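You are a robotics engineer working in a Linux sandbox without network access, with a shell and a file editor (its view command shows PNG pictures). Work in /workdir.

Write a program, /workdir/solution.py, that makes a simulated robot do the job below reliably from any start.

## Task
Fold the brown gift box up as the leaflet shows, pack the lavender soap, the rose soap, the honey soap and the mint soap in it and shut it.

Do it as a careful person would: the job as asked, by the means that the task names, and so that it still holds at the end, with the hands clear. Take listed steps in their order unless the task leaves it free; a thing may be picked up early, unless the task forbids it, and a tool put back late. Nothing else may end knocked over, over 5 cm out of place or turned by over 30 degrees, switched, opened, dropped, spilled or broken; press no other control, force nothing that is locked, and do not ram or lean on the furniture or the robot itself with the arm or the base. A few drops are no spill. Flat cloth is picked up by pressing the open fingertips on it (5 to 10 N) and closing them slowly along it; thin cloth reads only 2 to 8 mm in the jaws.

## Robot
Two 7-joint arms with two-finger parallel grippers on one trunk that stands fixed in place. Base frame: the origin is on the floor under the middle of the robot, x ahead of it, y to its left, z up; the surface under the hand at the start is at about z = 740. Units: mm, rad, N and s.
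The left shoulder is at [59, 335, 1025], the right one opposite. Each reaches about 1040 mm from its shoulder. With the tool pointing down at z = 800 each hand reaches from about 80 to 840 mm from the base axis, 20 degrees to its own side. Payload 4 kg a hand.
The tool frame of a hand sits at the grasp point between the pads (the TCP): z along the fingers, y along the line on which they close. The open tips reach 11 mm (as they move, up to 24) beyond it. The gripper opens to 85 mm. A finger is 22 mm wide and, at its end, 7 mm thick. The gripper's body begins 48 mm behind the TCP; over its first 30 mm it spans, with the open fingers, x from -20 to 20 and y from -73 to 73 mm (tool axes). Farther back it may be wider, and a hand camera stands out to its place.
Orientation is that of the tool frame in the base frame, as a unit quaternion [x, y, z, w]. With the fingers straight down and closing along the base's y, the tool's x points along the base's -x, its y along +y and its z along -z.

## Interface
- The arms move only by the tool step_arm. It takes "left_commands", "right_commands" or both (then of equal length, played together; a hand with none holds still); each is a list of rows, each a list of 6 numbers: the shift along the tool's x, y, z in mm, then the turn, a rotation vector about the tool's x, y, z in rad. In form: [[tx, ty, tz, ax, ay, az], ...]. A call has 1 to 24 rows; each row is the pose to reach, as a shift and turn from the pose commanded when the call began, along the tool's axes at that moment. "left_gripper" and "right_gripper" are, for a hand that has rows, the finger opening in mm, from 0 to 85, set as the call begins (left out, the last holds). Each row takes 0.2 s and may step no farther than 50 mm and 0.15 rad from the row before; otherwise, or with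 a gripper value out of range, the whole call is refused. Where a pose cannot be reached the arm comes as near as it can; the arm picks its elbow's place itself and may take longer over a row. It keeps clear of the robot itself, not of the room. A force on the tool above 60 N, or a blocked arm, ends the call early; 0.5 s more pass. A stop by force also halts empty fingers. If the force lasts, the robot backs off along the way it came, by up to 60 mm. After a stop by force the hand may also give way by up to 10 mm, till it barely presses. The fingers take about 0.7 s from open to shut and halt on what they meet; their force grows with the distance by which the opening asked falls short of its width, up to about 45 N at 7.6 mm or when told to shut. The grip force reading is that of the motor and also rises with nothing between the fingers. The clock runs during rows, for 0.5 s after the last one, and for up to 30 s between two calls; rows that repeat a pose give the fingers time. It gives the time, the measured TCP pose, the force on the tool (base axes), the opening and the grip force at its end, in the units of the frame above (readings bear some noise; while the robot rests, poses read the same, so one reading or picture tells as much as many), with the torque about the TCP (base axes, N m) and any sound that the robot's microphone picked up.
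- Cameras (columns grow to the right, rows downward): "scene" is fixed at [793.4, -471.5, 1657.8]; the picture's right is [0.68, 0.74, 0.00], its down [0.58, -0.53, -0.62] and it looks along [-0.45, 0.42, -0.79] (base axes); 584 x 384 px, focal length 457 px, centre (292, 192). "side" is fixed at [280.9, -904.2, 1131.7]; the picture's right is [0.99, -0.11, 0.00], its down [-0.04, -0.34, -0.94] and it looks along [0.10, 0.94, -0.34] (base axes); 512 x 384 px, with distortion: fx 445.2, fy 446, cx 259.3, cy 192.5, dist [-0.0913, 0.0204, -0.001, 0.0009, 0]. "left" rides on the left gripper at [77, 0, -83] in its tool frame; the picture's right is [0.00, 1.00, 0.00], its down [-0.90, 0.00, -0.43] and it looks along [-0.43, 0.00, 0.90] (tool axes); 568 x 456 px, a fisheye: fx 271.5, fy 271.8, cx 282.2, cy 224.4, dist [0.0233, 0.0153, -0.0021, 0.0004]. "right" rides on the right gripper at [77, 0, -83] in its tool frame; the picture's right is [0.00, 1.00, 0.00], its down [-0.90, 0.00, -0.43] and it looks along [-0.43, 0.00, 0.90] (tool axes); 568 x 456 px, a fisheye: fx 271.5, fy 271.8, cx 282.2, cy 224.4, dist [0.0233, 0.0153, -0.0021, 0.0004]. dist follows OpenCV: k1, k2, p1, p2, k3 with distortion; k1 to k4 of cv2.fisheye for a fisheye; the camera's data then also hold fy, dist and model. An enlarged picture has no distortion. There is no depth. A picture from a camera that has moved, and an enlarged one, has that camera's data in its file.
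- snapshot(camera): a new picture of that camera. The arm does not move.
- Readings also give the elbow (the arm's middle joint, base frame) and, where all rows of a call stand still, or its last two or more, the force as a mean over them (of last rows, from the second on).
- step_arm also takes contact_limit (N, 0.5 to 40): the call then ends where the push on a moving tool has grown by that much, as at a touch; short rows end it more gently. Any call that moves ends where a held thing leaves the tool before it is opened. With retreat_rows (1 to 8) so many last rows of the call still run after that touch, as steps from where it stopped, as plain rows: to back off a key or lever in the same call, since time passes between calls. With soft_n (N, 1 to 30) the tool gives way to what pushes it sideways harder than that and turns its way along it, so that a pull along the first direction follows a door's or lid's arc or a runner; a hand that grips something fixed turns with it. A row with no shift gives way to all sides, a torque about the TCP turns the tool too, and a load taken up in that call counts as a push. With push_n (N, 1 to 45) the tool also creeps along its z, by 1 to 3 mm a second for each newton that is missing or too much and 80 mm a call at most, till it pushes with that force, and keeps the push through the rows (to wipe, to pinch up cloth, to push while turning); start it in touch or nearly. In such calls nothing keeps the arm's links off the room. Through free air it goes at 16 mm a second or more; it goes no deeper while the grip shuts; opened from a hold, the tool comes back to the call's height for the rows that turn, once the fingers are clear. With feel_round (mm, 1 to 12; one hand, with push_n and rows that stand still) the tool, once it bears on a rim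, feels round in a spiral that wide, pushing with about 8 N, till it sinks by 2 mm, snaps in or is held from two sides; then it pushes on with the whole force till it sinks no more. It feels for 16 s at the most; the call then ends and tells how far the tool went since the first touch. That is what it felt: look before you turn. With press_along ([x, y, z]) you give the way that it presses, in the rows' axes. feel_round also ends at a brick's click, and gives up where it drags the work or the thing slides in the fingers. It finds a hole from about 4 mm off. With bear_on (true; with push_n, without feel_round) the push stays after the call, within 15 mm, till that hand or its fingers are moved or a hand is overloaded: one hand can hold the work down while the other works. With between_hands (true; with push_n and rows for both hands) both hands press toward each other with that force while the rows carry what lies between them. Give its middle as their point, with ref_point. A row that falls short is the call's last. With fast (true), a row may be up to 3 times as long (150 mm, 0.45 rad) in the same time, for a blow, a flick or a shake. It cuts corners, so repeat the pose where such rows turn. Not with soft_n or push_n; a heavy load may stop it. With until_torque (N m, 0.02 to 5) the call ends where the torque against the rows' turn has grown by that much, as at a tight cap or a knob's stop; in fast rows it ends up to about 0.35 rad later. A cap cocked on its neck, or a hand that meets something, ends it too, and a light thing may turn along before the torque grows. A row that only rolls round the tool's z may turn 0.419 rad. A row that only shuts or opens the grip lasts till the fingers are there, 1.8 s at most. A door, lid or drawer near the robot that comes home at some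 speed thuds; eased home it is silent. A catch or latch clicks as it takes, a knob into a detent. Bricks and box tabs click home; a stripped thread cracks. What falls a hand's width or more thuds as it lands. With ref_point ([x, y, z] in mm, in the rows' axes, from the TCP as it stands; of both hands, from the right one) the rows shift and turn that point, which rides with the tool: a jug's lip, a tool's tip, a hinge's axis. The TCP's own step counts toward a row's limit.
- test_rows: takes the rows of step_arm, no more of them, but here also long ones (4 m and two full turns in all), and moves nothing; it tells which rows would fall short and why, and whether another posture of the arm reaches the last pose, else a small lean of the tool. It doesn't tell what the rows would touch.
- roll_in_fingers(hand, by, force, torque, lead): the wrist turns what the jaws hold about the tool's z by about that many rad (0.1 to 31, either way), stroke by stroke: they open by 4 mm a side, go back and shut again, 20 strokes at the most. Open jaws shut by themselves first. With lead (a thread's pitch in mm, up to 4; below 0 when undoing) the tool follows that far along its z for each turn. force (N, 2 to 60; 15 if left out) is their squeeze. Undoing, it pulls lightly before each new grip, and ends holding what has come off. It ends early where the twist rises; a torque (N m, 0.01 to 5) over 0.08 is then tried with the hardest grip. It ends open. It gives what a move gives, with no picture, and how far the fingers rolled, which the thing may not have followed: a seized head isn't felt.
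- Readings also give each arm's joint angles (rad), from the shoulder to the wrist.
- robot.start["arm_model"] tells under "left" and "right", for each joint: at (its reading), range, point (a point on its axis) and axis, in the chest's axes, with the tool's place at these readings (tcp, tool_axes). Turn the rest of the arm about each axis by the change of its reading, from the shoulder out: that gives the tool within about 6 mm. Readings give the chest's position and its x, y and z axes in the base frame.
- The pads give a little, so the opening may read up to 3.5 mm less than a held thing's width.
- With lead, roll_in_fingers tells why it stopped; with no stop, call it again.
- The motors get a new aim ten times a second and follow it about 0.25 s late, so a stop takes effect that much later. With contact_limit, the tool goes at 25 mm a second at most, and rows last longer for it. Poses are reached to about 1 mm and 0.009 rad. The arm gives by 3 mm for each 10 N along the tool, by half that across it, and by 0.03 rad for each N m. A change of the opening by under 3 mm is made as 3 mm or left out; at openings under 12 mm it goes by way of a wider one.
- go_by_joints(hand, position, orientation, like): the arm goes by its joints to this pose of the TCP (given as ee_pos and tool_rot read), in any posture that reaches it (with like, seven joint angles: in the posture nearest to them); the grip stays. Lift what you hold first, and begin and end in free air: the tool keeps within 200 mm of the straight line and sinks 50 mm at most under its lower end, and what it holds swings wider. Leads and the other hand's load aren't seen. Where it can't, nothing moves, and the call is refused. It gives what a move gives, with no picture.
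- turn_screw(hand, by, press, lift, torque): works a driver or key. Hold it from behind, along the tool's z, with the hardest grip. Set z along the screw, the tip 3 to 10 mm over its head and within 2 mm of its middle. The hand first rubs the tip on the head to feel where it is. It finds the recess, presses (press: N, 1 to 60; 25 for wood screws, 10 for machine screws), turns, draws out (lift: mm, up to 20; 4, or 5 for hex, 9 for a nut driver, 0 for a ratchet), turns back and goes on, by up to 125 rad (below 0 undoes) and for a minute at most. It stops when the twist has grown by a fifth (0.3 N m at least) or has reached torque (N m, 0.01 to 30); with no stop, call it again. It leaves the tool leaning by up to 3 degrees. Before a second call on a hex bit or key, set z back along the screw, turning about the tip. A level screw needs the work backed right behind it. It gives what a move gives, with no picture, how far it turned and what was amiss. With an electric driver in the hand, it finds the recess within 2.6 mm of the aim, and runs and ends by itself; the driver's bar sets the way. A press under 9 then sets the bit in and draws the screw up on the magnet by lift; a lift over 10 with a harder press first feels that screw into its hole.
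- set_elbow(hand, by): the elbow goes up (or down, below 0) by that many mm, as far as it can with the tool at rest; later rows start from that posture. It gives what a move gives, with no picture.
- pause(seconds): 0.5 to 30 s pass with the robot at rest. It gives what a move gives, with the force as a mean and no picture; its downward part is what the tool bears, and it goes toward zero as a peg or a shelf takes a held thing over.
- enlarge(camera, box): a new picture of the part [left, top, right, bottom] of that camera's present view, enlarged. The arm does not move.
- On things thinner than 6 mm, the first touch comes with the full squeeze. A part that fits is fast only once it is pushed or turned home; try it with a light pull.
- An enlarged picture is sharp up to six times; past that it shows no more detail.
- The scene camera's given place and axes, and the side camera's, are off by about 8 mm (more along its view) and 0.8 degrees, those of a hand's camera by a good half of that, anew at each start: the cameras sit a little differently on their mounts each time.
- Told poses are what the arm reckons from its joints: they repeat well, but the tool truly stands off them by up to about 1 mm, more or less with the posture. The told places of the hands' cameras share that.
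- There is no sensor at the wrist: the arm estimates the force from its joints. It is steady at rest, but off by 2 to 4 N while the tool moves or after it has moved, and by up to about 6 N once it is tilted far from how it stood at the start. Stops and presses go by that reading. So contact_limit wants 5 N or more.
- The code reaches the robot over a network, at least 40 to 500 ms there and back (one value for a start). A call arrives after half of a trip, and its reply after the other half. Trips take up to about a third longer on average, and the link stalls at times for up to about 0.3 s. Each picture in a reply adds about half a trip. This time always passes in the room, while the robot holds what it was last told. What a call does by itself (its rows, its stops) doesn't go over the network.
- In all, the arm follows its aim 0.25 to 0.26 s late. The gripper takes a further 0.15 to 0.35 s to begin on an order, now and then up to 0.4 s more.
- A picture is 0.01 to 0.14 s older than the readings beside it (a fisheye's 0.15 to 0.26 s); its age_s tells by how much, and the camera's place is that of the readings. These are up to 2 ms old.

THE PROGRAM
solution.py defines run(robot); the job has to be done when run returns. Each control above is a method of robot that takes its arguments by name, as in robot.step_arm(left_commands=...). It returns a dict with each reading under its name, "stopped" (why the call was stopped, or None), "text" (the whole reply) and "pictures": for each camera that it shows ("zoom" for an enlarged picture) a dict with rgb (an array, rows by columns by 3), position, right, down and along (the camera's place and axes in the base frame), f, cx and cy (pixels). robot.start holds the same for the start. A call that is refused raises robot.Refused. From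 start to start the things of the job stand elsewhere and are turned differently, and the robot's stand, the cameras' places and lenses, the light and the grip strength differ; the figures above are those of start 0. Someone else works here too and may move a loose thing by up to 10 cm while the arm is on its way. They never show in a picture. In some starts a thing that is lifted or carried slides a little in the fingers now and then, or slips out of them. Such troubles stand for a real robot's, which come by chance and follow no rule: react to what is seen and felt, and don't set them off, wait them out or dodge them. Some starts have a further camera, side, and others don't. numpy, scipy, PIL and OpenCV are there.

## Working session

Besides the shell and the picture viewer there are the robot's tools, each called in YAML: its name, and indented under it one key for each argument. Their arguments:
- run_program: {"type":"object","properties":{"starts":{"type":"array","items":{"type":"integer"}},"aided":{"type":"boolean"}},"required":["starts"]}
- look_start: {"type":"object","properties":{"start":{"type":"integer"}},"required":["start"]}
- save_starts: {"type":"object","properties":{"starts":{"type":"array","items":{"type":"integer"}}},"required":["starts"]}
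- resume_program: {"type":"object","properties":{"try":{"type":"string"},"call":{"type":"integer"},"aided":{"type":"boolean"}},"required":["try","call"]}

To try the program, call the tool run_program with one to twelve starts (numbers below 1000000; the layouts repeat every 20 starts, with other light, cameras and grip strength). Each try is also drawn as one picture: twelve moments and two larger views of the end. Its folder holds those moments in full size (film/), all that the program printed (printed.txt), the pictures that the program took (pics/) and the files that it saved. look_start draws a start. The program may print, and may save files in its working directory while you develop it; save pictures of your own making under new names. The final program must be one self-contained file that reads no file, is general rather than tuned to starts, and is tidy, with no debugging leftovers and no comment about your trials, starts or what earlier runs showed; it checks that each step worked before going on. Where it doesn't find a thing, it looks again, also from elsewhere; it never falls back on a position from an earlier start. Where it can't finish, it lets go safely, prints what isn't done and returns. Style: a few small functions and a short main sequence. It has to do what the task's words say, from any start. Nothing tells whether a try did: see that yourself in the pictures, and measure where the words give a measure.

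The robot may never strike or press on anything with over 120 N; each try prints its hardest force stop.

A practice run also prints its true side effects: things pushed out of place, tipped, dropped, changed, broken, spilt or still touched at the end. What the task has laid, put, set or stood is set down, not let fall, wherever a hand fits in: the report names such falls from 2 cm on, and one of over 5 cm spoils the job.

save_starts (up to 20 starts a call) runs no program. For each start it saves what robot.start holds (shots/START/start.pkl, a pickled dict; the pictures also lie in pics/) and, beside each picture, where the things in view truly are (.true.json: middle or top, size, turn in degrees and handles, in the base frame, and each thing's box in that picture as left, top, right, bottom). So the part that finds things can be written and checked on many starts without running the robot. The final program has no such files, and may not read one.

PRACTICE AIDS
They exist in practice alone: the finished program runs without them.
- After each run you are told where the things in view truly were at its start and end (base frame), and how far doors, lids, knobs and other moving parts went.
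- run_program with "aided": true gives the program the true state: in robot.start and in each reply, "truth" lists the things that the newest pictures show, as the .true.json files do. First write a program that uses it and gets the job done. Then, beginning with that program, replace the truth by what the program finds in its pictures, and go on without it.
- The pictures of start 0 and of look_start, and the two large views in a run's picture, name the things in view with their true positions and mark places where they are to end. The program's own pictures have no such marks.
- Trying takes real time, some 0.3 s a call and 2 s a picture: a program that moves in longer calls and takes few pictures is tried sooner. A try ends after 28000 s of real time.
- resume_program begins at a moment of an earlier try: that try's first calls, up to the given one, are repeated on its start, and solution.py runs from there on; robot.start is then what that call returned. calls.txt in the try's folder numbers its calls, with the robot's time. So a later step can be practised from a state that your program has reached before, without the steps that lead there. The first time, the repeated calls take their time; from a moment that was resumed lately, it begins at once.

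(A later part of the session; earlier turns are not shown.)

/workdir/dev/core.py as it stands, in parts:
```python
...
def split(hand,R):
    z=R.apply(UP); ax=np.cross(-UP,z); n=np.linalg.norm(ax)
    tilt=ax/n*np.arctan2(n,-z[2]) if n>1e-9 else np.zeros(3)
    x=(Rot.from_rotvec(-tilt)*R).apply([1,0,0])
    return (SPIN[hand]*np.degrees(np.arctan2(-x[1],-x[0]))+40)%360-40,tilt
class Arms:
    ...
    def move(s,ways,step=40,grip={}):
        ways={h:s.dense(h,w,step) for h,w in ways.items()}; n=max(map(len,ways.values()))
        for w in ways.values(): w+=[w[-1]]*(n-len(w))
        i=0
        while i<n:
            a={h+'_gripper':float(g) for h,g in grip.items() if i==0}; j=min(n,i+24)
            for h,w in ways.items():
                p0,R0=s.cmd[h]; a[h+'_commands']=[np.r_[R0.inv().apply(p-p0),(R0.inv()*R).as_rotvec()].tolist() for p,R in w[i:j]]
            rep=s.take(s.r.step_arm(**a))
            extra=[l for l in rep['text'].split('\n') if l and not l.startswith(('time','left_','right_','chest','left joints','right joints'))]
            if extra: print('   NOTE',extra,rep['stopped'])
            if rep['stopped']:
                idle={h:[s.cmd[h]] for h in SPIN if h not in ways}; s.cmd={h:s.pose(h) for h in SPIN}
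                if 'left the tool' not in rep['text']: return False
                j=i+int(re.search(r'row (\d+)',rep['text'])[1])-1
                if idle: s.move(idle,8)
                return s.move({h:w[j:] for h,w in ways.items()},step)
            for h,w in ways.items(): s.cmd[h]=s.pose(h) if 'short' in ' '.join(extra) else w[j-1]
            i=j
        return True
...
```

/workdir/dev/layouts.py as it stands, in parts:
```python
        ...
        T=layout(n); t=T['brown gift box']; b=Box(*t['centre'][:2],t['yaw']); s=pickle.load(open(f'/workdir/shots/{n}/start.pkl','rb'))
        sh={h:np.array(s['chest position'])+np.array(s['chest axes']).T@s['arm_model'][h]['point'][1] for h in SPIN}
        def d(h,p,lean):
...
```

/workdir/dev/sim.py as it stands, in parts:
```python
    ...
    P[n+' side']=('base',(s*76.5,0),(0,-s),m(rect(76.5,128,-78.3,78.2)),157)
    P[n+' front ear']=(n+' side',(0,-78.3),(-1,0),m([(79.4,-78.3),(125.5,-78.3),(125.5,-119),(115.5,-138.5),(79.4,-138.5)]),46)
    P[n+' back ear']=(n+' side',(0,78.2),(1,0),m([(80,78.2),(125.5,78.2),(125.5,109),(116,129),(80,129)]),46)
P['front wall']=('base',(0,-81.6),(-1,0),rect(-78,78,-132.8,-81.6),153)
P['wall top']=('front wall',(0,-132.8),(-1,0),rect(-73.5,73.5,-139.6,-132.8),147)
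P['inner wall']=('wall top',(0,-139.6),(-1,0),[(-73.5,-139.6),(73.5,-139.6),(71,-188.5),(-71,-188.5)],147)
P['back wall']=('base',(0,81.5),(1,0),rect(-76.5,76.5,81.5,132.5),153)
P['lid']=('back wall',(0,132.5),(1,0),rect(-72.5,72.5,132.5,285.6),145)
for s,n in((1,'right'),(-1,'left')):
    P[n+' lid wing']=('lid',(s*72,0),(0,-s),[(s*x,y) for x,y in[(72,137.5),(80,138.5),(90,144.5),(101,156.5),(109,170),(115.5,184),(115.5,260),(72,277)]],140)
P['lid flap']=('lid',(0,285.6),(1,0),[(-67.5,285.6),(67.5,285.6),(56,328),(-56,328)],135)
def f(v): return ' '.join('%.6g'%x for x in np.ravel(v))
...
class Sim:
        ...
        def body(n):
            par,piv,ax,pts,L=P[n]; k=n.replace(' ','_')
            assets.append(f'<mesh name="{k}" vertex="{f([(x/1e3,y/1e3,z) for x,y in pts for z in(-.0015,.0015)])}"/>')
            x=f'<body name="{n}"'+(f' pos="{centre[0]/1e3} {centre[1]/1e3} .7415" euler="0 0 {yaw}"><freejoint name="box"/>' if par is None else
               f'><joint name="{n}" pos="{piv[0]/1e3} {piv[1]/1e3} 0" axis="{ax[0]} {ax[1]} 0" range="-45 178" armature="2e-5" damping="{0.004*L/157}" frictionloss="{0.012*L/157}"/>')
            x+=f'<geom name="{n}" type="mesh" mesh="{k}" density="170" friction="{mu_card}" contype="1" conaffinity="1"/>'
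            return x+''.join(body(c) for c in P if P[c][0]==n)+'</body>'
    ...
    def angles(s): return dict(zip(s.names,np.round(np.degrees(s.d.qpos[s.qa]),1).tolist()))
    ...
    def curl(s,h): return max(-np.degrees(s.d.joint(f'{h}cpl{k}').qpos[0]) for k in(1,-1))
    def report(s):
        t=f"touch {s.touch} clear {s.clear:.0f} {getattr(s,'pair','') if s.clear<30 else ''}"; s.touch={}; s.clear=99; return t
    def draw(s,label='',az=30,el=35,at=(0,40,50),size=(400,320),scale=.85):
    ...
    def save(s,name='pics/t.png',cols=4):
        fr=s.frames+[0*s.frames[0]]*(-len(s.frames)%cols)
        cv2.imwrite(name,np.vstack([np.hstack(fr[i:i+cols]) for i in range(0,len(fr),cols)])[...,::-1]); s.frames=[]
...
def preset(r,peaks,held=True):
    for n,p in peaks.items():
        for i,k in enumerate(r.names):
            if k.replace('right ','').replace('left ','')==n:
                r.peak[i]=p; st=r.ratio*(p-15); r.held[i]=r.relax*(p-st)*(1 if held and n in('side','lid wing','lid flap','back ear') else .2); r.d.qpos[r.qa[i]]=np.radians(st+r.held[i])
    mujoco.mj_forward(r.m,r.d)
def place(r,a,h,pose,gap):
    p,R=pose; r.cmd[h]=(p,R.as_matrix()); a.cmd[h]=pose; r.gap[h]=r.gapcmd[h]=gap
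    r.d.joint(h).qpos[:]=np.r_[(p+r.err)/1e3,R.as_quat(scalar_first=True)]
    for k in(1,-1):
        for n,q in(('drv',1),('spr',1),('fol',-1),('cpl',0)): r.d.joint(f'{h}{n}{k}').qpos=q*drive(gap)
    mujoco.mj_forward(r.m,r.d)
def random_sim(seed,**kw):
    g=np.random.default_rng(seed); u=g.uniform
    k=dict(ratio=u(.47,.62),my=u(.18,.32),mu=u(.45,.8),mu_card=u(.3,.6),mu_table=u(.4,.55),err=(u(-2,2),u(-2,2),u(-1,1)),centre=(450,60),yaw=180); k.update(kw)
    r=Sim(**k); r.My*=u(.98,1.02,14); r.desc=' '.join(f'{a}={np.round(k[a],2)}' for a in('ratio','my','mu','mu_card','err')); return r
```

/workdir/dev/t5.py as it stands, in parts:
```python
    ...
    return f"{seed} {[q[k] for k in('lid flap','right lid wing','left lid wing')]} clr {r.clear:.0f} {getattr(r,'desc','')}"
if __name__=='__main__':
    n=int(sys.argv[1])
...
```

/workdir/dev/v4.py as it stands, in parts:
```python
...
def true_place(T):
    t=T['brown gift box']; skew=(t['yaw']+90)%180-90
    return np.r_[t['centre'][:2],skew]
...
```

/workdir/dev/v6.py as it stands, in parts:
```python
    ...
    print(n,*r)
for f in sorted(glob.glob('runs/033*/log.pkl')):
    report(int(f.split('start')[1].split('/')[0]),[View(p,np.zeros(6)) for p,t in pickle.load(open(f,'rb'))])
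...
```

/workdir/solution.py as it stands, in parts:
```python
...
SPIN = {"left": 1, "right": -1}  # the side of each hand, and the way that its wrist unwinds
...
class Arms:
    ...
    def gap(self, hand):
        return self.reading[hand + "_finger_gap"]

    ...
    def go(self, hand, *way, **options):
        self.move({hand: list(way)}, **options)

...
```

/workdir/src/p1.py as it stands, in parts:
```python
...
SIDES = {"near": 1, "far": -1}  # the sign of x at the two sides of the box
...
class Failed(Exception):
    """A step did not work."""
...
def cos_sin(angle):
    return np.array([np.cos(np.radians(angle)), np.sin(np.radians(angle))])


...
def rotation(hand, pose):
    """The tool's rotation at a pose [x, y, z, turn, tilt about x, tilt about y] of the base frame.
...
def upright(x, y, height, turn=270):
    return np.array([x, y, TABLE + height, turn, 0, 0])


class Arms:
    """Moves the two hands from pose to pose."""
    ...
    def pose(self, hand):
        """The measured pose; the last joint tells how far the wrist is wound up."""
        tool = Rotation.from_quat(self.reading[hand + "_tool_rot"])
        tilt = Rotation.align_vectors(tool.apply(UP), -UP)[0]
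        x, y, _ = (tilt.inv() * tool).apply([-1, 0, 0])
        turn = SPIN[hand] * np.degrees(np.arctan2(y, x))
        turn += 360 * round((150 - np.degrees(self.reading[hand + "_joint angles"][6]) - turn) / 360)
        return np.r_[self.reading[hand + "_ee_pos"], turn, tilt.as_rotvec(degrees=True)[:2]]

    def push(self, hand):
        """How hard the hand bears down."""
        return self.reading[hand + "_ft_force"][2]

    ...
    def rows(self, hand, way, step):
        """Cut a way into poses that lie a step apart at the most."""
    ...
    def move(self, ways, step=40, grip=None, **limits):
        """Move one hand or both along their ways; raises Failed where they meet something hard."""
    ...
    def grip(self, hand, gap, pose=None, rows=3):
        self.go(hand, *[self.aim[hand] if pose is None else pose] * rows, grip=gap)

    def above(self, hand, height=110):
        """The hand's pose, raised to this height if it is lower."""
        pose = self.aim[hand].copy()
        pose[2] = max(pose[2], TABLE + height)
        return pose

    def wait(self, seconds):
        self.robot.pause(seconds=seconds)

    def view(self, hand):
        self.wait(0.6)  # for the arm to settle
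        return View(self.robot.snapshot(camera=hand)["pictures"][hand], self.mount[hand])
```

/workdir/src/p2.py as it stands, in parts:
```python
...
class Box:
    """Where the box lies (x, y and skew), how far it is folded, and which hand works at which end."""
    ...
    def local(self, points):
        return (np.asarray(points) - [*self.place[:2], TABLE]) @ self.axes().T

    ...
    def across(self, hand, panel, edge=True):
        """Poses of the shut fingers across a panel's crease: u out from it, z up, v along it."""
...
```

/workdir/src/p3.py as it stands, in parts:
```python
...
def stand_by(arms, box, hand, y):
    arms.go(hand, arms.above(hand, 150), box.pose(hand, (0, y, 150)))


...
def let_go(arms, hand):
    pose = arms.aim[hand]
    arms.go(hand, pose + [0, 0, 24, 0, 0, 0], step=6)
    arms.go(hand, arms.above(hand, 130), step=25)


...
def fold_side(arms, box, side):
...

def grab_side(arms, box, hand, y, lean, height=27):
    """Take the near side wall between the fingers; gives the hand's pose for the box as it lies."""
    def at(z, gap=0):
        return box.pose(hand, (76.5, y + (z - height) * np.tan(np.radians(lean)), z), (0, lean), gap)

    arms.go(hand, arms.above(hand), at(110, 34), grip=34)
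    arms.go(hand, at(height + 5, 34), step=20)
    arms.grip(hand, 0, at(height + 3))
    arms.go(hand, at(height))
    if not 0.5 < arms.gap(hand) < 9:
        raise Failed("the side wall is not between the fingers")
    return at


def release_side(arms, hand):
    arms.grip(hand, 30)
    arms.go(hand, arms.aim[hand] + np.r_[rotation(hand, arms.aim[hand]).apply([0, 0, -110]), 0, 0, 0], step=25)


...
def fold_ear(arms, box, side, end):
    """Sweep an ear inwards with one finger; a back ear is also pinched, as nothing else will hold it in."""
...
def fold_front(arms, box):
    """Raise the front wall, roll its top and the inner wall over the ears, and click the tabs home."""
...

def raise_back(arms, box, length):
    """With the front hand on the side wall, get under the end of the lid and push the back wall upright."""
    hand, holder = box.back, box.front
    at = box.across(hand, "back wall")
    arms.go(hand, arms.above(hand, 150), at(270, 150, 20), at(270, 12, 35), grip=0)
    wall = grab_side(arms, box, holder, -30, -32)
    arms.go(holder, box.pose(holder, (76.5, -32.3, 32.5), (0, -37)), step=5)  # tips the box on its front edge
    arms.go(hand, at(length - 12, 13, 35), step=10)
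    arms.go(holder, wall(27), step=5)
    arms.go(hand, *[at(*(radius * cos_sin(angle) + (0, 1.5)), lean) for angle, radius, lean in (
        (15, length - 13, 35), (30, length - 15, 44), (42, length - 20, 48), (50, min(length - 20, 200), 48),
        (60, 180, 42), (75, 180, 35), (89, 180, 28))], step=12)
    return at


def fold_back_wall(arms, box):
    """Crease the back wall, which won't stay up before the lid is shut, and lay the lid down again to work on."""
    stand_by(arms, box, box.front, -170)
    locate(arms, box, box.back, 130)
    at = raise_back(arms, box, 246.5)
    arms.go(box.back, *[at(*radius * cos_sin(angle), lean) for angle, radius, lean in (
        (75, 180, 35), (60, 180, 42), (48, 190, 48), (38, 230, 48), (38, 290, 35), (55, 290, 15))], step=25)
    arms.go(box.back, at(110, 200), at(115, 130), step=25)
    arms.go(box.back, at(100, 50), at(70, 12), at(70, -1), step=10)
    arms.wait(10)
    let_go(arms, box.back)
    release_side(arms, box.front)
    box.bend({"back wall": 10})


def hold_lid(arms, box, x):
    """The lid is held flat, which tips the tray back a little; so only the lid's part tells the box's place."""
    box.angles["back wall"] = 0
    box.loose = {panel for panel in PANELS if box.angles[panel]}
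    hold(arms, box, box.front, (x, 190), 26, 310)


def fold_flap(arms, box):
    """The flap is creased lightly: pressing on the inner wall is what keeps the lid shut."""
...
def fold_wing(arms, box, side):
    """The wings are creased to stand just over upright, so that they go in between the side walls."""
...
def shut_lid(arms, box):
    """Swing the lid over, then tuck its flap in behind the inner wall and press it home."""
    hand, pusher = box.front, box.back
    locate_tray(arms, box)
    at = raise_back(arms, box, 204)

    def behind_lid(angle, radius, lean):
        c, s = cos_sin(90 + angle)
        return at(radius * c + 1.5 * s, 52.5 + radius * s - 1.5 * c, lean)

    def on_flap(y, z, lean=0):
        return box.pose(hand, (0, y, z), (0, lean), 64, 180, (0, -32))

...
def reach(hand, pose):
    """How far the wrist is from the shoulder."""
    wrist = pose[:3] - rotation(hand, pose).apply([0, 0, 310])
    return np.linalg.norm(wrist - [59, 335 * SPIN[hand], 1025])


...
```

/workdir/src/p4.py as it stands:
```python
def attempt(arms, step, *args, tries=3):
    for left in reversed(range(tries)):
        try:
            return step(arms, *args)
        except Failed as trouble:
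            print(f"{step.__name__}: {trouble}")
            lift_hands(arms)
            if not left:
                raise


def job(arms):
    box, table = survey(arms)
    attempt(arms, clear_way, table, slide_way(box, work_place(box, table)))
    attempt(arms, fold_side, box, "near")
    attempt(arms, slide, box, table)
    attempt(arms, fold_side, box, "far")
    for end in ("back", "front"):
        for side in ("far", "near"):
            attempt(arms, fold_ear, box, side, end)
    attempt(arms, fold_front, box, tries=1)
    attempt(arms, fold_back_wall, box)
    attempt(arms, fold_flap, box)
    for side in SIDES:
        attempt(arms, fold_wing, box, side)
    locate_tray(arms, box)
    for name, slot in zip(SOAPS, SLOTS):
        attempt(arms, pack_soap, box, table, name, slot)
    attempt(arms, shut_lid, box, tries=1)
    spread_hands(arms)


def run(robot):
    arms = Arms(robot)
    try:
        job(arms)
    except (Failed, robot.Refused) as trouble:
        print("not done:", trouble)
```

```bash
cd /workdir && cat > dev/t7.py <<'EOF'
"""final code on my own sim, vision stubbed by truth.  usage: t7.py seed first last [draw]"""
import sys
import sim as S
exec(''.join(open(f'src/p{i}.py').read() for i in(1,2,3,4)))
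np.set_printoptions(precision=0,suppress=True,linewidth=200)
class Sim(S.Sim):
    def reply(s):
        r=super().reply(); a=getattr(s,'arms',None)
        for h in SPIN: r[h+'_joint angles']=[0]*6+[np.radians(150-(a.aim[h][3] if a else 0))]
        return r
    def step_arm(s,contact_limit=None,**k):
        r=super().step_arm(**k)
        if s.on and (f:=sys._getframe(1)):
            while f.f_code.co_name in('play','move','go','grip'): f=f.f_back
            if f.f_code.co_name in s.on:
                q=s.angles(); print(f.f_code.co_name,f.f_lineno,*[f'{k}={q[k]:.0f}' for k in s.keys],'tilt',r['truth'][0]['tilt'],s.report()); s.draw(f'{f.f_code.co_name} {f.f_lineno}',**s.cam)
        return r
    def crease(s,dt):
        super().crease(dt); q=np.degrees(s.d.qpos[s.qa]); over=np.degrees(s.m.qpos_spring[s.qa])-q-14
        i=s.names.index('back wall')
        if over[i]>0: s.peak[i]=max(15,s.peak[i]-over[i]/s.ratio); s.held[i]*=.9
S.Sim=Sim; Sim.on=()
def truth_place(r):
    t=r.reply()['truth'][0]; return np.r_[t['centre'][:2],(t['yaw']+90)%180-90]
def locate(arms,box,hand,y,height=170):
    arms.go(hand,arms.above(hand,130),box.pose(hand,(0,y,height))); box.place=truth_place(arms.robot)
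def setup(seed,stage,**kw):
    r=S.random_sim(seed,**kw) if seed>=0 else Sim(**(dict(centre=(440,60),yaw=180,mu_table=.45)|kw))
    if stage>=1: S.preset(r,{'side':135,'front ear':138,'back ear':166})
    if stage>=2:
        for n in r.names:
            if 'side' in n or 'front' in n or n in('wall top','inner wall'): i=r.names.index(n); r.d.qpos[r.qa[i]]=np.pi/2; r.peak[i]=max(r.peak[i],90)
        r.locked=True
    if stage>=3: S.preset(r,{'lid wing':162}); S.preset(r,{'lid flap':100,'back wall':30},False)
    S.mujoco.mj_forward(r.m,r.d); arms=Arms(r); r.arms=arms; box=Box('left',truth_place(r))
    class A: cmd={}
    for h in SPIN:
        p=upright(450,280*SPIN[h],150); S.place(r,A,h,(p[:3],rotation(h,p)),0); arms.aim[h]=p
    return r,arms,box
EOF
cat > dev/t8.py <<'EOF'
exec(open('dev/t7.py').read())
r,arms,box=setup(-1,2); r.on=('raise_back','fold_back_wall'); r.keys=('back wall','lid','lid flap'); r.cam=dict(az=0,el=8,at=(0,140,100),scale=.7)
fold_back_wall(arms,box); print(r.angles()); r.save(cols=4)
EOF
python dev/t8.py
```

```text
raise_back 653 back wall=0 lid=-0 lid flap=-0 tilt 0.0 touch {'right:pad>table': 1} clear 99 
raise_back 655 back wall=-2 lid=-1 lid flap=-0 tilt 3.1 touch {'right:pad>table': 1, 'left:pad>right side': 23} clear 99 
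raise_back 656 back wall=-2 lid=-2 lid flap=-0 tilt 2.2 touch {'right:pad>table': 13, 'left:pad>right side': 22} clear 99 
raise_back 657 back wall=0 lid=-0 lid flap=-0 tilt 0.0 touch {'left:pad>right side': 23} clear 99 
raise_back 658 back wall=0 lid=-0 lid flap=-0 tilt 0.0 touch {'left:pad>right side': 22} clear 99 
raise_back 658 back wall=0 lid=-0 lid flap=-0 tilt 0.0 touch {'left:pad>right side': 22} clear 99 
fold_back_wall 669 back wall=0 lid=-0 lid flap=-0 tilt 0.0 touch {'left:pad>right side': 22} clear 99 
fold_back_wall 671 back wall=0 lid=-0 lid flap=-0 tilt 0.0 touch {'left:pad>right side': 22} clear 99 
fold_back_wall 672 back wall=-0 lid=0 lid flap=0 tilt 0.0 touch {'left:pad>right side': 22, 'right:pad>lid': 14} clear 99 
{'right side': 89.0, 'right front ear': 89.7, 'right back ear': 98.2, 'left side': 89.0, 'left front ear': 89.7, 'left back ear': 98.2, 'front wall': 89.9, 'wall top': 90.0, 'inner wall': 90.0, 'back wall': 0.0, 'lid': -0.0, 'right lid wing': 0.0, 'left lid wing': 0.0, 'lid flap': 0.0}
```

View /workdir/pics/t.png

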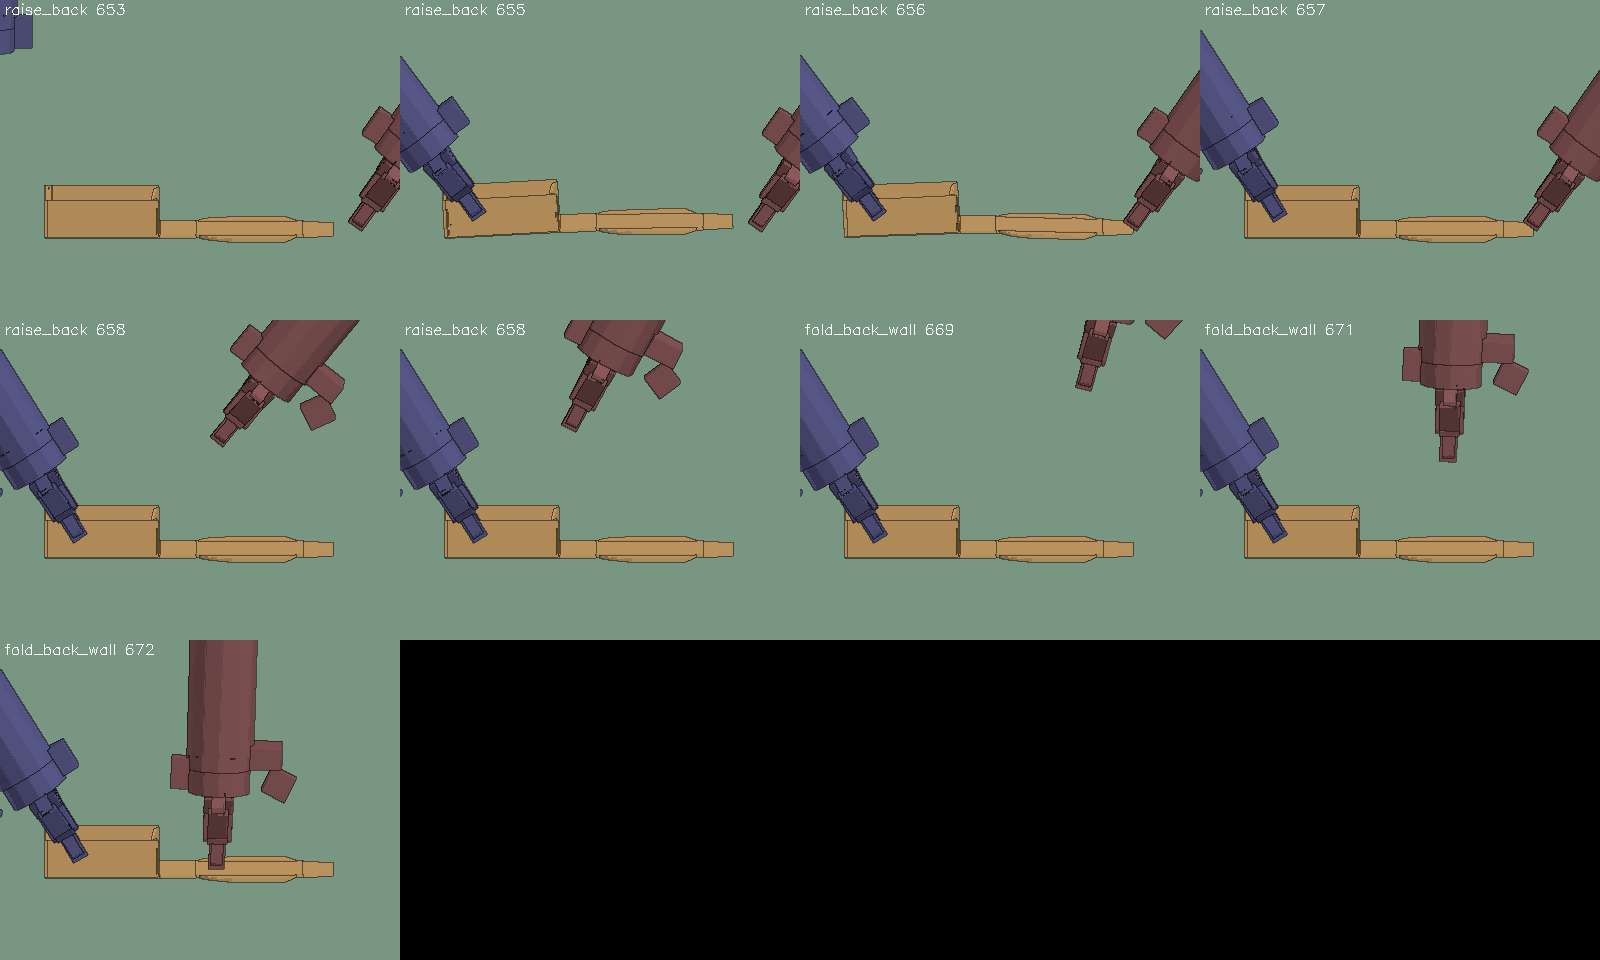

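```bash
cd /workdir && python - <<'EOF'
s=open('src/p3.py').read()
a=s.index('def grab_side'); b=s.index('def release_side')
s=s[:a]+s[b:]
a=s.index('def raise_back'); b=s.index("    arms.go(hand, *[at(*(radius * cos_sin(angle) + (0, 1.5))")
s=s[:a]+'''def raise_back(arms, box, length):
    """With the front hand on the side wall, get under the end of the lid and push the back wall upright."""
    hand, holder = box.back, box.front
    at = box.across(hand, "back wall")

    def wall(y, z, lean=-32, gap=0):
        return box.pose(holder, (76.5, y, z), (0, lean), gap)

    arms.move({hand: [arms.above(hand, 150), at(270, 150, 20), at(265, 16, 35)]}, grip=0)
    arms.go(holder, arms.above(holder), wall(-82, 110, gap=34), grip=34)
    arms.go(holder, wall(-33, 32, gap=34), step=20)
    arms.grip(holder, 0, wall(-32, 30))
    if not 0.5 < arms.gap(holder) < 9:
        raise Failed("the side wall is not between the fingers")
    arms.go(holder, wall(-38.7, 39, -43), step=5)  # tips the box on its front edge
    arms.go(hand, at(length - 14, 16, 35), step=12)
    arms.go(holder, wall(-32, 28), step=5)
'''+s[b:]
open('src/p3.py','w').write(s)
EOF
python dev/t8.py
```

```text
raise_back 643 back wall=0 lid=-0 lid flap=-0 tilt 0.0 touch {} clear 99 
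raise_back 644 back wall=0 lid=-0 lid flap=0 tilt 0.0 touch {} clear 99 
raise_back 645 back wall=0 lid=-0 lid flap=-0 tilt 0.0 touch {} clear 99 
raise_back 646 back wall=0 lid=0 lid flap=-0 tilt 0.0 touch {'left:pad>right side': 24} clear 99 
raise_back 649 back wall=-2 lid=-1 lid flap=-0 tilt 10.1 touch {'left:pad>right side': 26} clear 99 
raise_back 650 back wall=-2 lid=-1 lid flap=-0 tilt 9.4 touch {'left:pad>right side': 22} clear 99 
raise_back 651 back wall=4 lid=4 lid flap=1 tilt 0.0 touch {'left:pad>right side': 23, 'right:pad>lid flap': 1} clear 99 
raise_back 652 back wall=42 lid=36 lid flap=-0 tilt 0.2 touch {'left:pad>right side': 36, 'right:pad>lid flap': 4, 'right:link>lid flap': 13, 'right:pad>lid': 7} clear 99 
raise_back 652 back wall=62 lid=36 lid flap=0 tilt 0.2 touch {'left:pad>right side': 34, 'right:pad>lid': 1} clear 99 
fold_back_wall 663 back wall=24 lid=14 lid flap=-0 tilt 0.0 touch {'left:pad>right side': 24, 'right:pad>lid': 1, 'right:link>lid flap': 0, 'right:pad>lid flap': 0} clear 99 
fold_back_wall 665 back wall=24 lid=14 lid flap=-0 tilt 0.0 touch {'left:pad>right side': 22} clear 99 
fold_back_wall 666 back wall=-0 lid=0 lid flap=0 tilt 0.0 touch {'left:pad>right side': 23, 'right:pad>lid': 8} clear 99 
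{'right side': 89.0, 'right front ear': 89.7, 'right back ear': 98.2, 'left side': 89.0, 'left front ear': 89.7, 'left back ear': 98.2, 'front wall': 89.9, 'wall top': 90.0, 'inner wall': 90.0, 'back wall': 10.1, 'lid': 13.6, 'right lid wing': -0.0, 'left lid wing': -0.0, 'lid flap': -0.0}
```

View /workdir/pics/t.png

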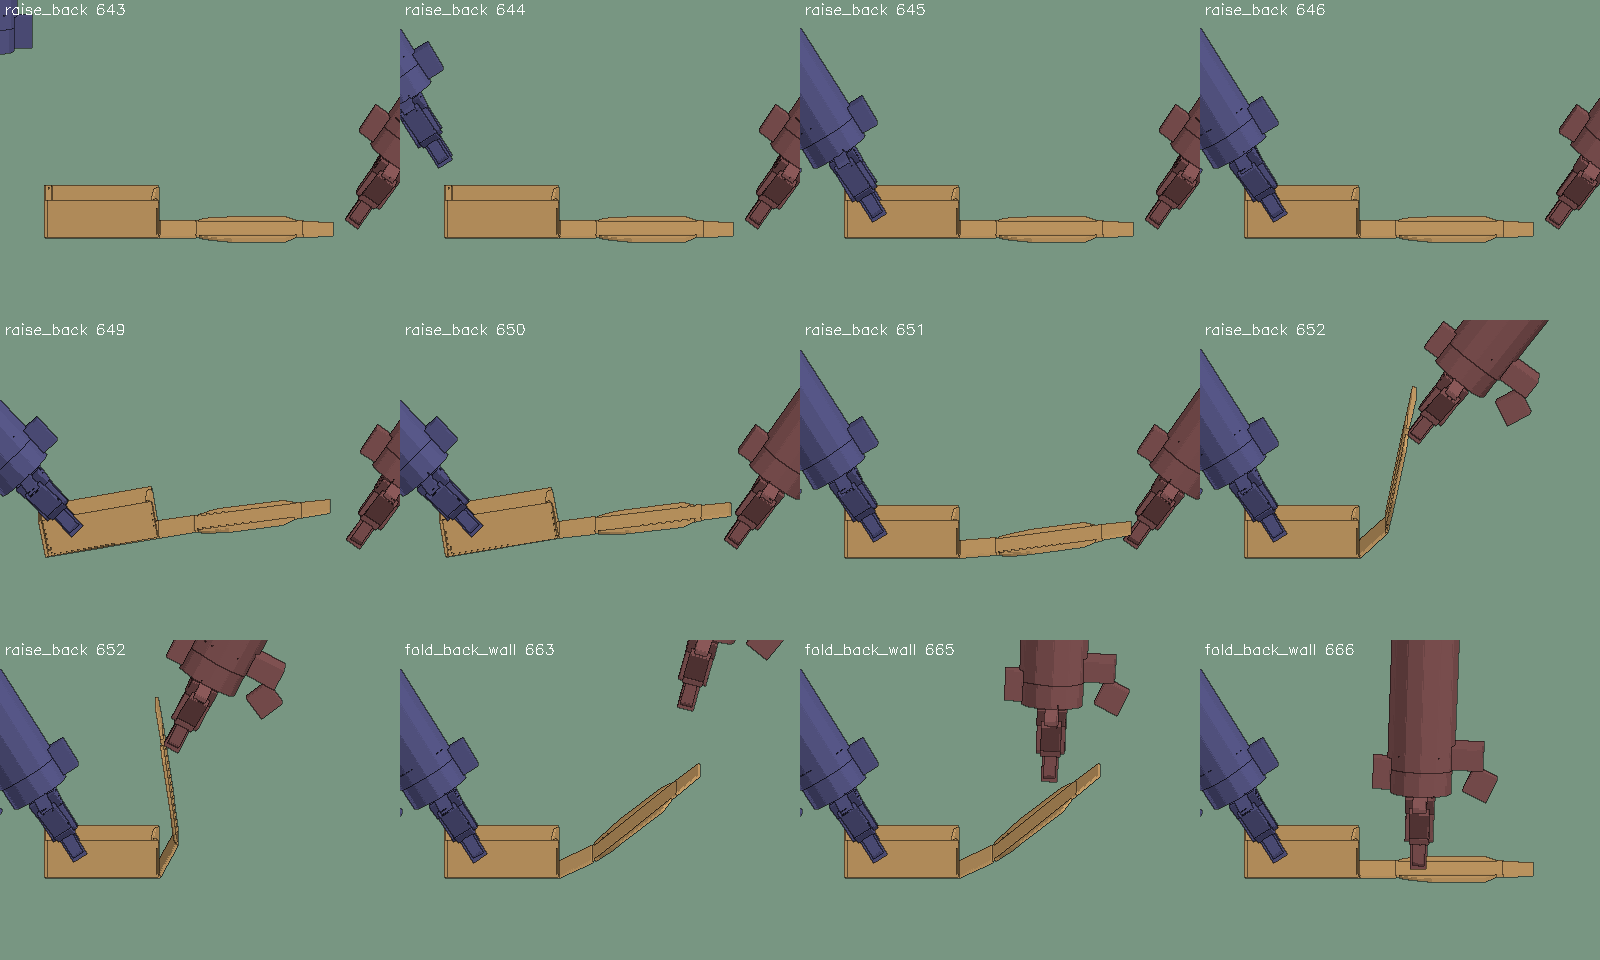

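```bash
cd /workdir && python - <<'EOF'
s=open('src/p3.py').read()
a=s.index("    arms.go(hand, *[at(*(radius * cos_sin(angle) + (0, 1.5))"); b=s.index("    arms.go(box.back, at(110, 200)")
s=s[:a]+'''    arc = [at(*(length - 14) * cos_sin(angle), lean)
           for angle, lean in ((15, 36), (30, 42), (45, 48), (60, 42), (75, 32), (top, 22))]
    arms.go(hand, *arc, step=12)
    return at, arc


def fold_back_wall(arms, box):
    """Crease the back wall, which won't stay up before the lid is shut, and lay the lid down again to work on."""
    stand_by(arms, box, box.front, -170)
    locate(arms, box, box.back, 130)
    at, arc = raise_back(arms, box, 246.5, 96)
    arms.go(box.back, *arc[-2:0:-1], at(255, 145, 35), at(200, 235, 15), step=25)
'''+s[b:]
s=s.replace("def raise_back(arms, box, length):","def raise_back(arms, box, length, top):").replace("at = raise_back(arms, box, 204)","at, _ = raise_back(arms, box, 204, 89)")
open('src/p3.py','w').write(s)
EOF
cat > dev/t8.py <<'EOF'
exec(open('dev/t7.py').read())
import multiprocessing as mp
def trial(seed):
    global raise_back
    r,arms,box=setup(seed,2); log=[]; rb=RB
    def raise_back(*a):
        o=rb(*a); q=r.angles(); log.append((q['back wall'],q['lid'],q['lid flap'])); return o
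    fold_back_wall(arms,box); q=r.angles(); log.append((q['back wall'],q['lid'],q['lid flap']))
    r.report(); fold_flap(arms,box); fold_wing(arms,box,'near'); fold_wing(arms,box,'far'); q=r.angles()
    return seed,log,[q[k] for k in('back wall','lid','lid flap','right lid wing','left lid wing')],truth_place(r),r.report()
RB=raise_back
with mp.Pool(2) as p:
    for l in p.imap(trial,range(6)): print(*l)
EOF
time python dev/t8.py
```

```text
0 [(89.8, 7.7, 1.3), (9.3, -1.3, -0.0)] [9.4, -1.2, 48.0, 5.7, 99.3] [452.  62.   1.] touch {'left:pad>lid': 27, 'right:pad>table': 31, 'right:pad>lid flap': 10, 'right:pad>right lid wing': 14, 'right:pad>left lid wing': 11, 'right:back>left lid wing': 7} clear 31 
1 [(90.1, 7.6, 1.2), (10.6, -0.9, -0.0)] [10.7, -0.9, 46.1, 8.2, 97.6] [450.  61.   1.] touch {'left:pad>lid': 31, 'right:pad>table': 5, 'right:pad>lid flap': 11, 'right:pad>right lid wing': 19, 'right:pad>left lid wing': 16, 'right:back>left lid wing': 9} clear 31 
2 [(89.5, 7.6, 1.2), (8.9, -1.2, -0.0)] [8.9, -1.2, 42.1, 7.8, 94.1] [451.  62.   1.] touch {'left:pad>lid': 39, 'right:pad>table': 18, 'right:pad>lid flap': 10, 'right:pad>right lid wing': 13, 'right:pad>left lid wing': 13, 'right:back>left lid wing': 10} clear 31 
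3 [(89.9, 7.5, 1.2), (8.4, -1.3, -0.0)] [8.4, -1.3, 41.4, 7.4, 91.0] [450.  62.   1.] touch {'left:pad>lid': 35, 'right:pad>table': 29, 'right:pad>lid flap': 10, 'right:pad>right lid wing': 18, 'right:pad>left lid wing': 13, 'right:back>left lid wing': 10} clear 31 
4 [(90.0, 7.7, 1.2), (10.3, -1.1, -0.0)] [10.4, -1.1, 51.6, 9.6, 106.6] [450.  62.   1.] touch {'left:pad>lid': 30, 'right:pad>table': 31, 'right:pad>lid flap': 11, 'right:pad>right lid wing': 15, 'right:pad>left lid wing': 14, 'right:back>left lid wing': 8} clear 31 
5 [(89.8, 7.5, 1.2), (10.7, -0.9, -0.0)] [10.7, -0.9, 47.8, 6.9, 104.0] [450.  61.   1.] touch {'left:pad>lid': 30, 'right:pad>table': 29, 'right:pad>lid flap': 9, 'right:pad>right lid wing': 10, 'right:pad>left lid wing': 13, 'right:back>left lid wing': 9} clear 31 
real	1m3.124s
user	2m2.959s
sys	0m0.127s
```

```bash
cd /workdir && cat > dev/t9.py <<'EOF'
exec(open('dev/t7.py').read())
r,arms,box=setup(1,2); S.preset(r,{'back wall':30,'lid flap':100},False); arms.wait(1)
r.on=('pry','hold'); r.keys=('back wall','right lid wing','left lid wing'); r.cam=dict(az=90,el=8,at=(0,200,50),scale=1.2)
rep=r.report; r.report=lambda:f"{truth_place(r)} {r.F['left']} {r.F['right']} {rep()}"
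fold_wing(arms,box,'near'); fold_wing(arms,box,'far');  r.save(cols=4)
EOF
python dev/t9.py | cut -c1-200
```

```text
hold 464 back wall=6 right lid wing=-0 left lid wing=-0 tilt 0.0 [450.  60.  -0.] [-0.  0. -0.] [-0. -0. -0.] touch {} clear 47 
hold 465 back wall=6 right lid wing=-0 left lid wing=-0 tilt 3.0 [450.  60.  -0.] [ 0. -0.  0.] [-0. -0. -0.] touch {} clear 47 
hold 466 back wall=6 right lid wing=0 left lid wing=0 tilt 5.9 [450.  60.  -0.] [ 0. -0. 53.] [-0. -0. -0.] touch {'left:pad>lid': 27} clear 99 
pry 481 back wall=6 right lid wing=0 left lid wing=0 tilt 5.9 [450.  60.  -0.] [ 0. -0. 53.] [-0. -0.  0.] touch {'left:pad>lid': 27} clear 47 
pry 482 back wall=6 right lid wing=0 left lid wing=0 tilt 5.9 [450.  60.  -0.] [ 0.  0. 53.] [-20.  -0.   5.] touch {'left:pad>lid': 27, 'right:pad>table': 27, 'right:pad>right lid wing': 10} clear 39
pry 483 back wall=6 right lid wing=8 left lid wing=0 tilt 5.8 [450.  59.   0.] [ 1. -0. 53.] [-0.  0. -0.] touch {'right:pad>table': 4, 'left:pad>lid': 34, 'right:pad>right lid wing': 19} clear 32 
pry 484 back wall=6 right lid wing=8 left lid wing=0 tilt 5.7 [450.  59.   0.] [ 1. -0. 53.] [ 0. -0.  0.] touch {'left:pad>lid': 29} clear 32 
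hold 464 back wall=6 right lid wing=8 left lid wing=-0 tilt 0.0 [450.  60.   0.] [ 0.  0. -0.] [-0.  0.  0.] touch {'left:pad>lid': 28} clear 39 
hold 465 back wall=6 right lid wing=8 left lid wing=-0 tilt 3.0 [450.  60.   0.] [ 0. -0.  0.] [-0.  0.  0.] touch {} clear 47 
hold 466 back wall=6 right lid wing=8 left lid wing=0 tilt 5.9 [450.  60.   0.] [-0. -0. 53.] [-0.  0.  0.] touch {'left:pad>lid': 26} clear 99 
pry 481 back wall=6 right lid wing=8 left lid wing=0 tilt 5.9 [450.  60.   0.] [-0. -0. 53.] [ 0. -0.  0.] touch {'left:pad>lid': 26} clear 47 
pry 482 back wall=6 right lid wing=8 left lid wing=0 tilt 5.9 [450.  60.   0.] [-0.  0. 53.] [20.  0.  5.] touch {'left:pad>lid': 26, 'right:pad>table': 5, 'right:pad>left lid wing': 10} clear 39 
pry 483 back wall=6 right lid wing=8 left lid wing=44 tilt 6.0 [450.  59.   0.] [-1.  0. 52.] [19. -0. 11.] touch {'right:pad>table': 4, 'left:pad>lid': 29, 'right:pad>left lid wing': 19} clear 38 
pry 484 back wall=6 right lid wing=9 left lid wing=17 tilt 6.1 [450.  59.   0.] [-1.  0. 53.] [-0. -0.  0.] touch {'left:pad>lid': 29, 'right:pad>left lid wing': 12} clear 39 
```

```bash
cd /workdir && cat > dev/t9.py <<'EOF'
exec(open('dev/t7.py').read())
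r,arms,box=setup(1,2); S.preset(r,{'back wall':30,'lid flap':100},False); arms.wait(1)
w=r.watch
def watch():
    w(); q=r.angles(); d=r.d; p=d.body('right').xpos*1e3+d.body('right').xmat.reshape(3,3)@[0,0,24.2]
    if p[2]<775: print(box.local(p).round(1).tolist(),q['right lid wing'],q['left lid wing'],r.F['right'],round(r.curl('right')),round(2*(5.6+57.5*np.sin(.699-d.joint('rightdrv1').qpos[0])),1))
for side in SIDES:
    hold_lid(arms,box,-25*SIDES[side]); at=box.across(box.back,side+' wing'); arms.go(box.back,at(60,120,v=90)); width,bite=43.5,16; hand=box.back
    arms.go(hand, at(width + 9, 110), at(width + 9, 12), grip=0)
    arms.go(hand, at(width + 9, -1), at(width - bite, -1), step=5)
    r.watch=watch
    arms.go(hand, *[at(*(width * cos_sin(angle) - (bite, 1))) for angle in (10, 21, 31, 42)], step=4)
    r.watch=w; arms.go(hand,at(70,40)); let_go(arms,box.front); print()
EOF
python dev/t9.py | awk 'NR%2==0'
```

```text
[121.5, 203.7, 0.3] 0.2 0.0 [-20.  -0.  -1.] 0 2.5
[121.4, 203.8, 3.1] 3.9 0.0 [-20.  -0.  -4.] 0 2.5
[121.0, 203.8, 6.5] 8.3 0.0 [-20.  -0.  -4.] 0 2.5
[120.5, 203.9, 9.1] 11.6 0.1 [-21.  -0.  -4.] 0 2.5
[119.8, 203.9, 11.8] 14.7 0.0 [-21.  -0.  -4.] 0 2.5
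[118.7, 204.0, 15.0] 18.5 0.1 [-21.  -0.  -3.] 0 2.5
[116.9, 204.0, 19.2] 23.7 0.1 [-21.  -1.  -1.] 0 2.5
[114.9, 204.0, 23.0] 28.4 0.0 [-20.  -1.   2.] 0 2.5
[103.8, 203.8, 24.1] 8.2 0.0 [-9. -0. -1.] 0 2.5
[97.0, 203.7, 26.1] 8.4 0.0 [-2. -0. -2.] 0 2.5
[95.0, 203.7, 27.7] 8.5 0.0 [-0.  0. -0.] 0 2.5

[-121.6, 203.7, 0.3] 8.2 0.2 [21. -0. -1.] 0 2.5
[-121.4, 203.8, 3.1] 8.2 3.9 [21. -0. -4.] 0 2.5
[-121.0, 203.8, 6.5] 8.2 8.3 [21. -0. -4.] 0 2.5
[-120.5, 203.8, 9.1] 8.1 11.8 [21. -0. -4.] 0 2.5
[-119.9, 203.9, 11.8] 8.1 15.2 [22. -0. -4.] 0 2.5
[-118.8, 203.9, 15.2] 8.0 19.9 [22. -0. -3.] 0 2.5
[-117.1, 203.9, 19.4] 8.0 25.8 [22. -0. -0.] 0 2.5
[-115.1, 203.9, 23.3] 8.0 31.5 [21. -0.  3.] 0 2.5
[-113.2, 203.9, 26.1] 8.0 35.9 [21. -0.  5.] 0 2.5
[-111.1, 203.9, 28.9] 8.0 40.4 [20. -0.  7.] 0 2.5
[-109.0, 203.9, 31.2] 8.1 44.3 [19. -0. 11.] 0 2.5
```

```bash
cd /workdir && cat > dev/dry.py <<'EOF'
import sys
exec(''.join(open(f'src/p{i}.py').read() for i in(1,2,3,4)))
class Dry(Arms):
    def __init__(s): s.aim={h:upright(470,300*SPIN[h],300) for h in SPIN}; s.clicks=0; s.log={}; s.t=0; s.n=0
    def play(s,rows,o):
        f=sys._getframe(1)
        while f.f_code.co_name in('play','move','go','grip'): f=f.f_back
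        for h,ps in rows.items():
            for p in ps: s.log.setdefault((f.f_code.co_name,f.f_lineno),[]).append(reach(h,p))
            s.aim[h]=ps[-1]
        s.clicks+=1; s.t+=.2*len(ps)+.7; s.n+=1
    def wait(s,t): s.t+=t
    def push(s,h): return 0
    def gap(s,h): return 3
    def view(s,h): s.t+=1; s.v=getattr(s,'v',0)+1
fit_box=lambda *a:True
for k in('check','checked'): globals()[k]=lambda *a,**k:True
for place in((410,70,0),(440,62,0),(520,40,0)):
    a=Dry(); box=Box('left',place); fold_side(a,box,'near'); fold_side(a,box,'far')
    for e in('back','front'):
        for s in SIDES: fold_ear(a,box,s,e)
    fold_front(a,box); fold_back_wall(a,box); fold_flap(a,box); fold_wing(a,box,'near'); fold_wing(a,box,'far'); shut_lid(a,box)
    print(place,round(a.t),a.n,a.v,{k:(round(min(v)),round(max(v))) for k,v in a.log.items() if min(v)<290 or max(v)>700})
EOF
python dev/dry.py
cat > dev/wrap.py <<'EOF'


# ---- dev logging
import pickle, sys
class Logged:
    def __init__(s, robot): s.r = robot; s.start = robot.start; s.Refused = robot.Refused; s.log = []; s.truth = {}; s.note(robot.start, 'start', {})
    def __getattr__(s, name):
        def call(**k):
            rep = getattr(s.r, name)(**k); s.note(rep, name, k); return rep
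        return call
    def note(s, rep, name, k):
        f = sys._getframe(2); stack = []; state = {}
        while f and f.f_code.co_name != 'run':
            stack.append((f.f_code.co_name, f.f_lineno))
            for v in f.f_locals.values():
                if isinstance(v, Box) and v is f.f_locals.get('box'): state['box'] = (v.front, v.place.tolist(), dict(v.angles), sorted(v.loose))
                if isinstance(v, Arms) and hasattr(v, 'mount'): state['mount'] = {h: m.tolist() for h, m in v.mount.items()}; state['aim'] = {h: p.tolist() for h, p in v.aim.items()}
                if isinstance(v, Table): state['soaps'] = {n: p.tolist() for n, p in v.soaps.items()}; state['edge'] = v.edge
            f = f.f_back
        e = {k: v for k, v in rep.items() if k != 'pictures'}
        if name == 'snapshot': e['picture'] = {**rep['pictures'][k['camera']], 'hand': k['camera']}; e['picture']['rgb'] = cv2.imencode('.png', e['picture']['rgb'])[1]
        s.log.append(e | state | {'call': name, 'stack': stack})
inner_run = run
def run(robot):
    r = Logged(robot)
    try: (globals().get('dev_run') or inner_run)(r)
    finally: pickle.dump(r.log, open('log.pkl', 'wb'))
EOF
cat > dev/mk.sh <<'EOF'
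cd /workdir; cat src/p1.py src/p2.py src/p3.py src/p4.py > final.py; cat final.py dev/wrap.py $1 > solution.py; python -c "import solution" && wc -l final.py
EOF
cat > dev/lg.py <<'EOF'
"""lg.py RUN [regex of step] : timeline of a logged run"""
import sys,pickle,re,numpy as np,glob
SHORT={'right side':'Rs','left side':'Ls','right front ear':'Rfe','left front ear':'Lfe','right back ear':'Rbe','left back ear':'Lbe','front wall':'fw','wall top':'top','inner wall':'in','back wall':'bw','lid':'lid','right lid wing':'Rw','left lid wing':'Lw','lid flap':'flap'}
def load(run):
    d=glob.glob(f'/workdir/runs/{run}')[0]; L=pickle.load(open(d+'/log.pkl','rb')); T={}
    for e in L:
        for t in e.get('truth') or []: T[t['name'].replace('brown gift box ','')]=t
        e['T']=dict(T); e['q']={v:round(T[k]['now']) for k,v in SHORT.items() if k in T}
        if 'brown gift box' in T: t=T['brown gift box']; e['place']=np.r_[t['centre'][:2],(t['yaw']+90)%180-90]; e['tilt']=t['tilt']
        names=[n for n,l in e['stack']]; e['step']=names[names.index('attempt')-1] if 'attempt' in names else names[-2] if len(names)>1 else ''
        e['where']=next((f'{n}:{l}' for n,l in e['stack'] if n not in('call','play','move','go','grip','wait','view')),'')
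    return L
def line(i,e,last):
    q=' '.join(f'{k}={v}' for k,v in e['q'].items() if abs(v-last.get(k,0))>=2); last.update({k:v for k,v in e['q'].items() if abs(v-last.get(k,0))>=2})
    return f"{i} {e.get('time',0):.0f}s {e['where']} {q}"
def extra(e): return [l[:150] for l in e.get('text','').split('\n') if l and e['call']!='snapshot' and not l.startswith(('time','left_','right_','chest','left joints','right joints','stops so far'))]
if __name__=='__main__':
    L=load(sys.argv[1]); last={}; np.set_printoptions(precision=1,suppress=True)
    if len(sys.argv)>2:
        a,b=map(int,sys.argv[2].split('-')); last=dict(L[a-1]['q'])
        for i in range(a,min(b+1,len(L))):
            e=L[i]
            if e['call']!='snapshot': print(line(i,e,last),'|',*e.get('place',np.zeros(3)).astype(int),*(['tilt',e['tilt']] if e.get('tilt') else []),*[np.round(e[h+'_ft_force']).astype(int) for h in('left','right')],*extra(e))
    else:
        errs=[]
        for i,e in enumerate(L):
            n=L[i+1] if i+1<len(L) else None
            if e['call']=='snapshot' and n and 'box' in n and 'place' in e and e['where'].startswith('locate') and not n['where'].startswith('locate'): errs.append((np.array(n['box'][1])-e['place'])*(e['tilt']<2))
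            x=[l for l in extra(e) if 'contact' not in l] if i else []
            if x: print('   ',i,e['where'],*x)
            if n is None or n['step']!=e['step'] or [l for m,l in n['stack'] if m in('job','attempt')]!=[l for m,l in e['stack'] if m in('job','attempt')]:
                print(i,f"{e.get('time',0):.0f}s",e['step'],line(i,e,last).split(' ',3)[3],'|',*e.get('place',np.zeros(3)).astype(int),'err',*[np.array(errs)[np.abs(errs).argmax(0),[0,1,2]]] if errs else ''); errs=[]
        R={h:np.array(L[0]['arm_model'][h]['range']) for h in('left','right')}
        for h in R:
            J=[(np.minimum(np.array(e[h+'_joint angles'])-R[h][:,0],R[h][:,1]-e[h+'_joint angles']),e['where']) for e in L if h+'_joint angles' in e]; M=np.array([j for j,w in J])
            print(h,[(k+1,round(M[:,k].min(),2),J[M[:,k].argmin()][1]) for k in range(7) if M[:,k].min()<.2])
EOF
sh dev/mk.sh
```

```text
(410, 70, 0) 483 213 23 {('crease', 496): (238, 641), ('crease', 497): (242, 589), ('crease', 500): (262, 590), ('fold_ear', 566): (272, 564), ('fold_ear', 567): (282, 532), ('fold_front', 597): (278, 288), ('fold_front', 599): (271, 292), ('release_side', 517): (281, 348), ('release_side', 518): (282, 344), ('raise_back', 645): (282, 290), ('raise_back', 646): (282, 282), ('raise_back', 649): (275, 278), ('raise_back', 651): (275, 281), ('fold_wing', 694): (285, 540)}
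(440, 62, 0) 483 213 23 {('crease', 496): (258, 661), ('crease', 497): (263, 612), ('crease', 500): (282, 612), ('fold_front', 599): (284, 308)}
(520, 40, 0) 483 213 23 {('fold_side', 508): (471, 712), ('pry', 481): (366, 738), ('pry', 482): (364, 723), ('pry', 483): (387, 702), ('pry', 484): (362, 731), ('crease', 496): (320, 718)}
904 final.py
```

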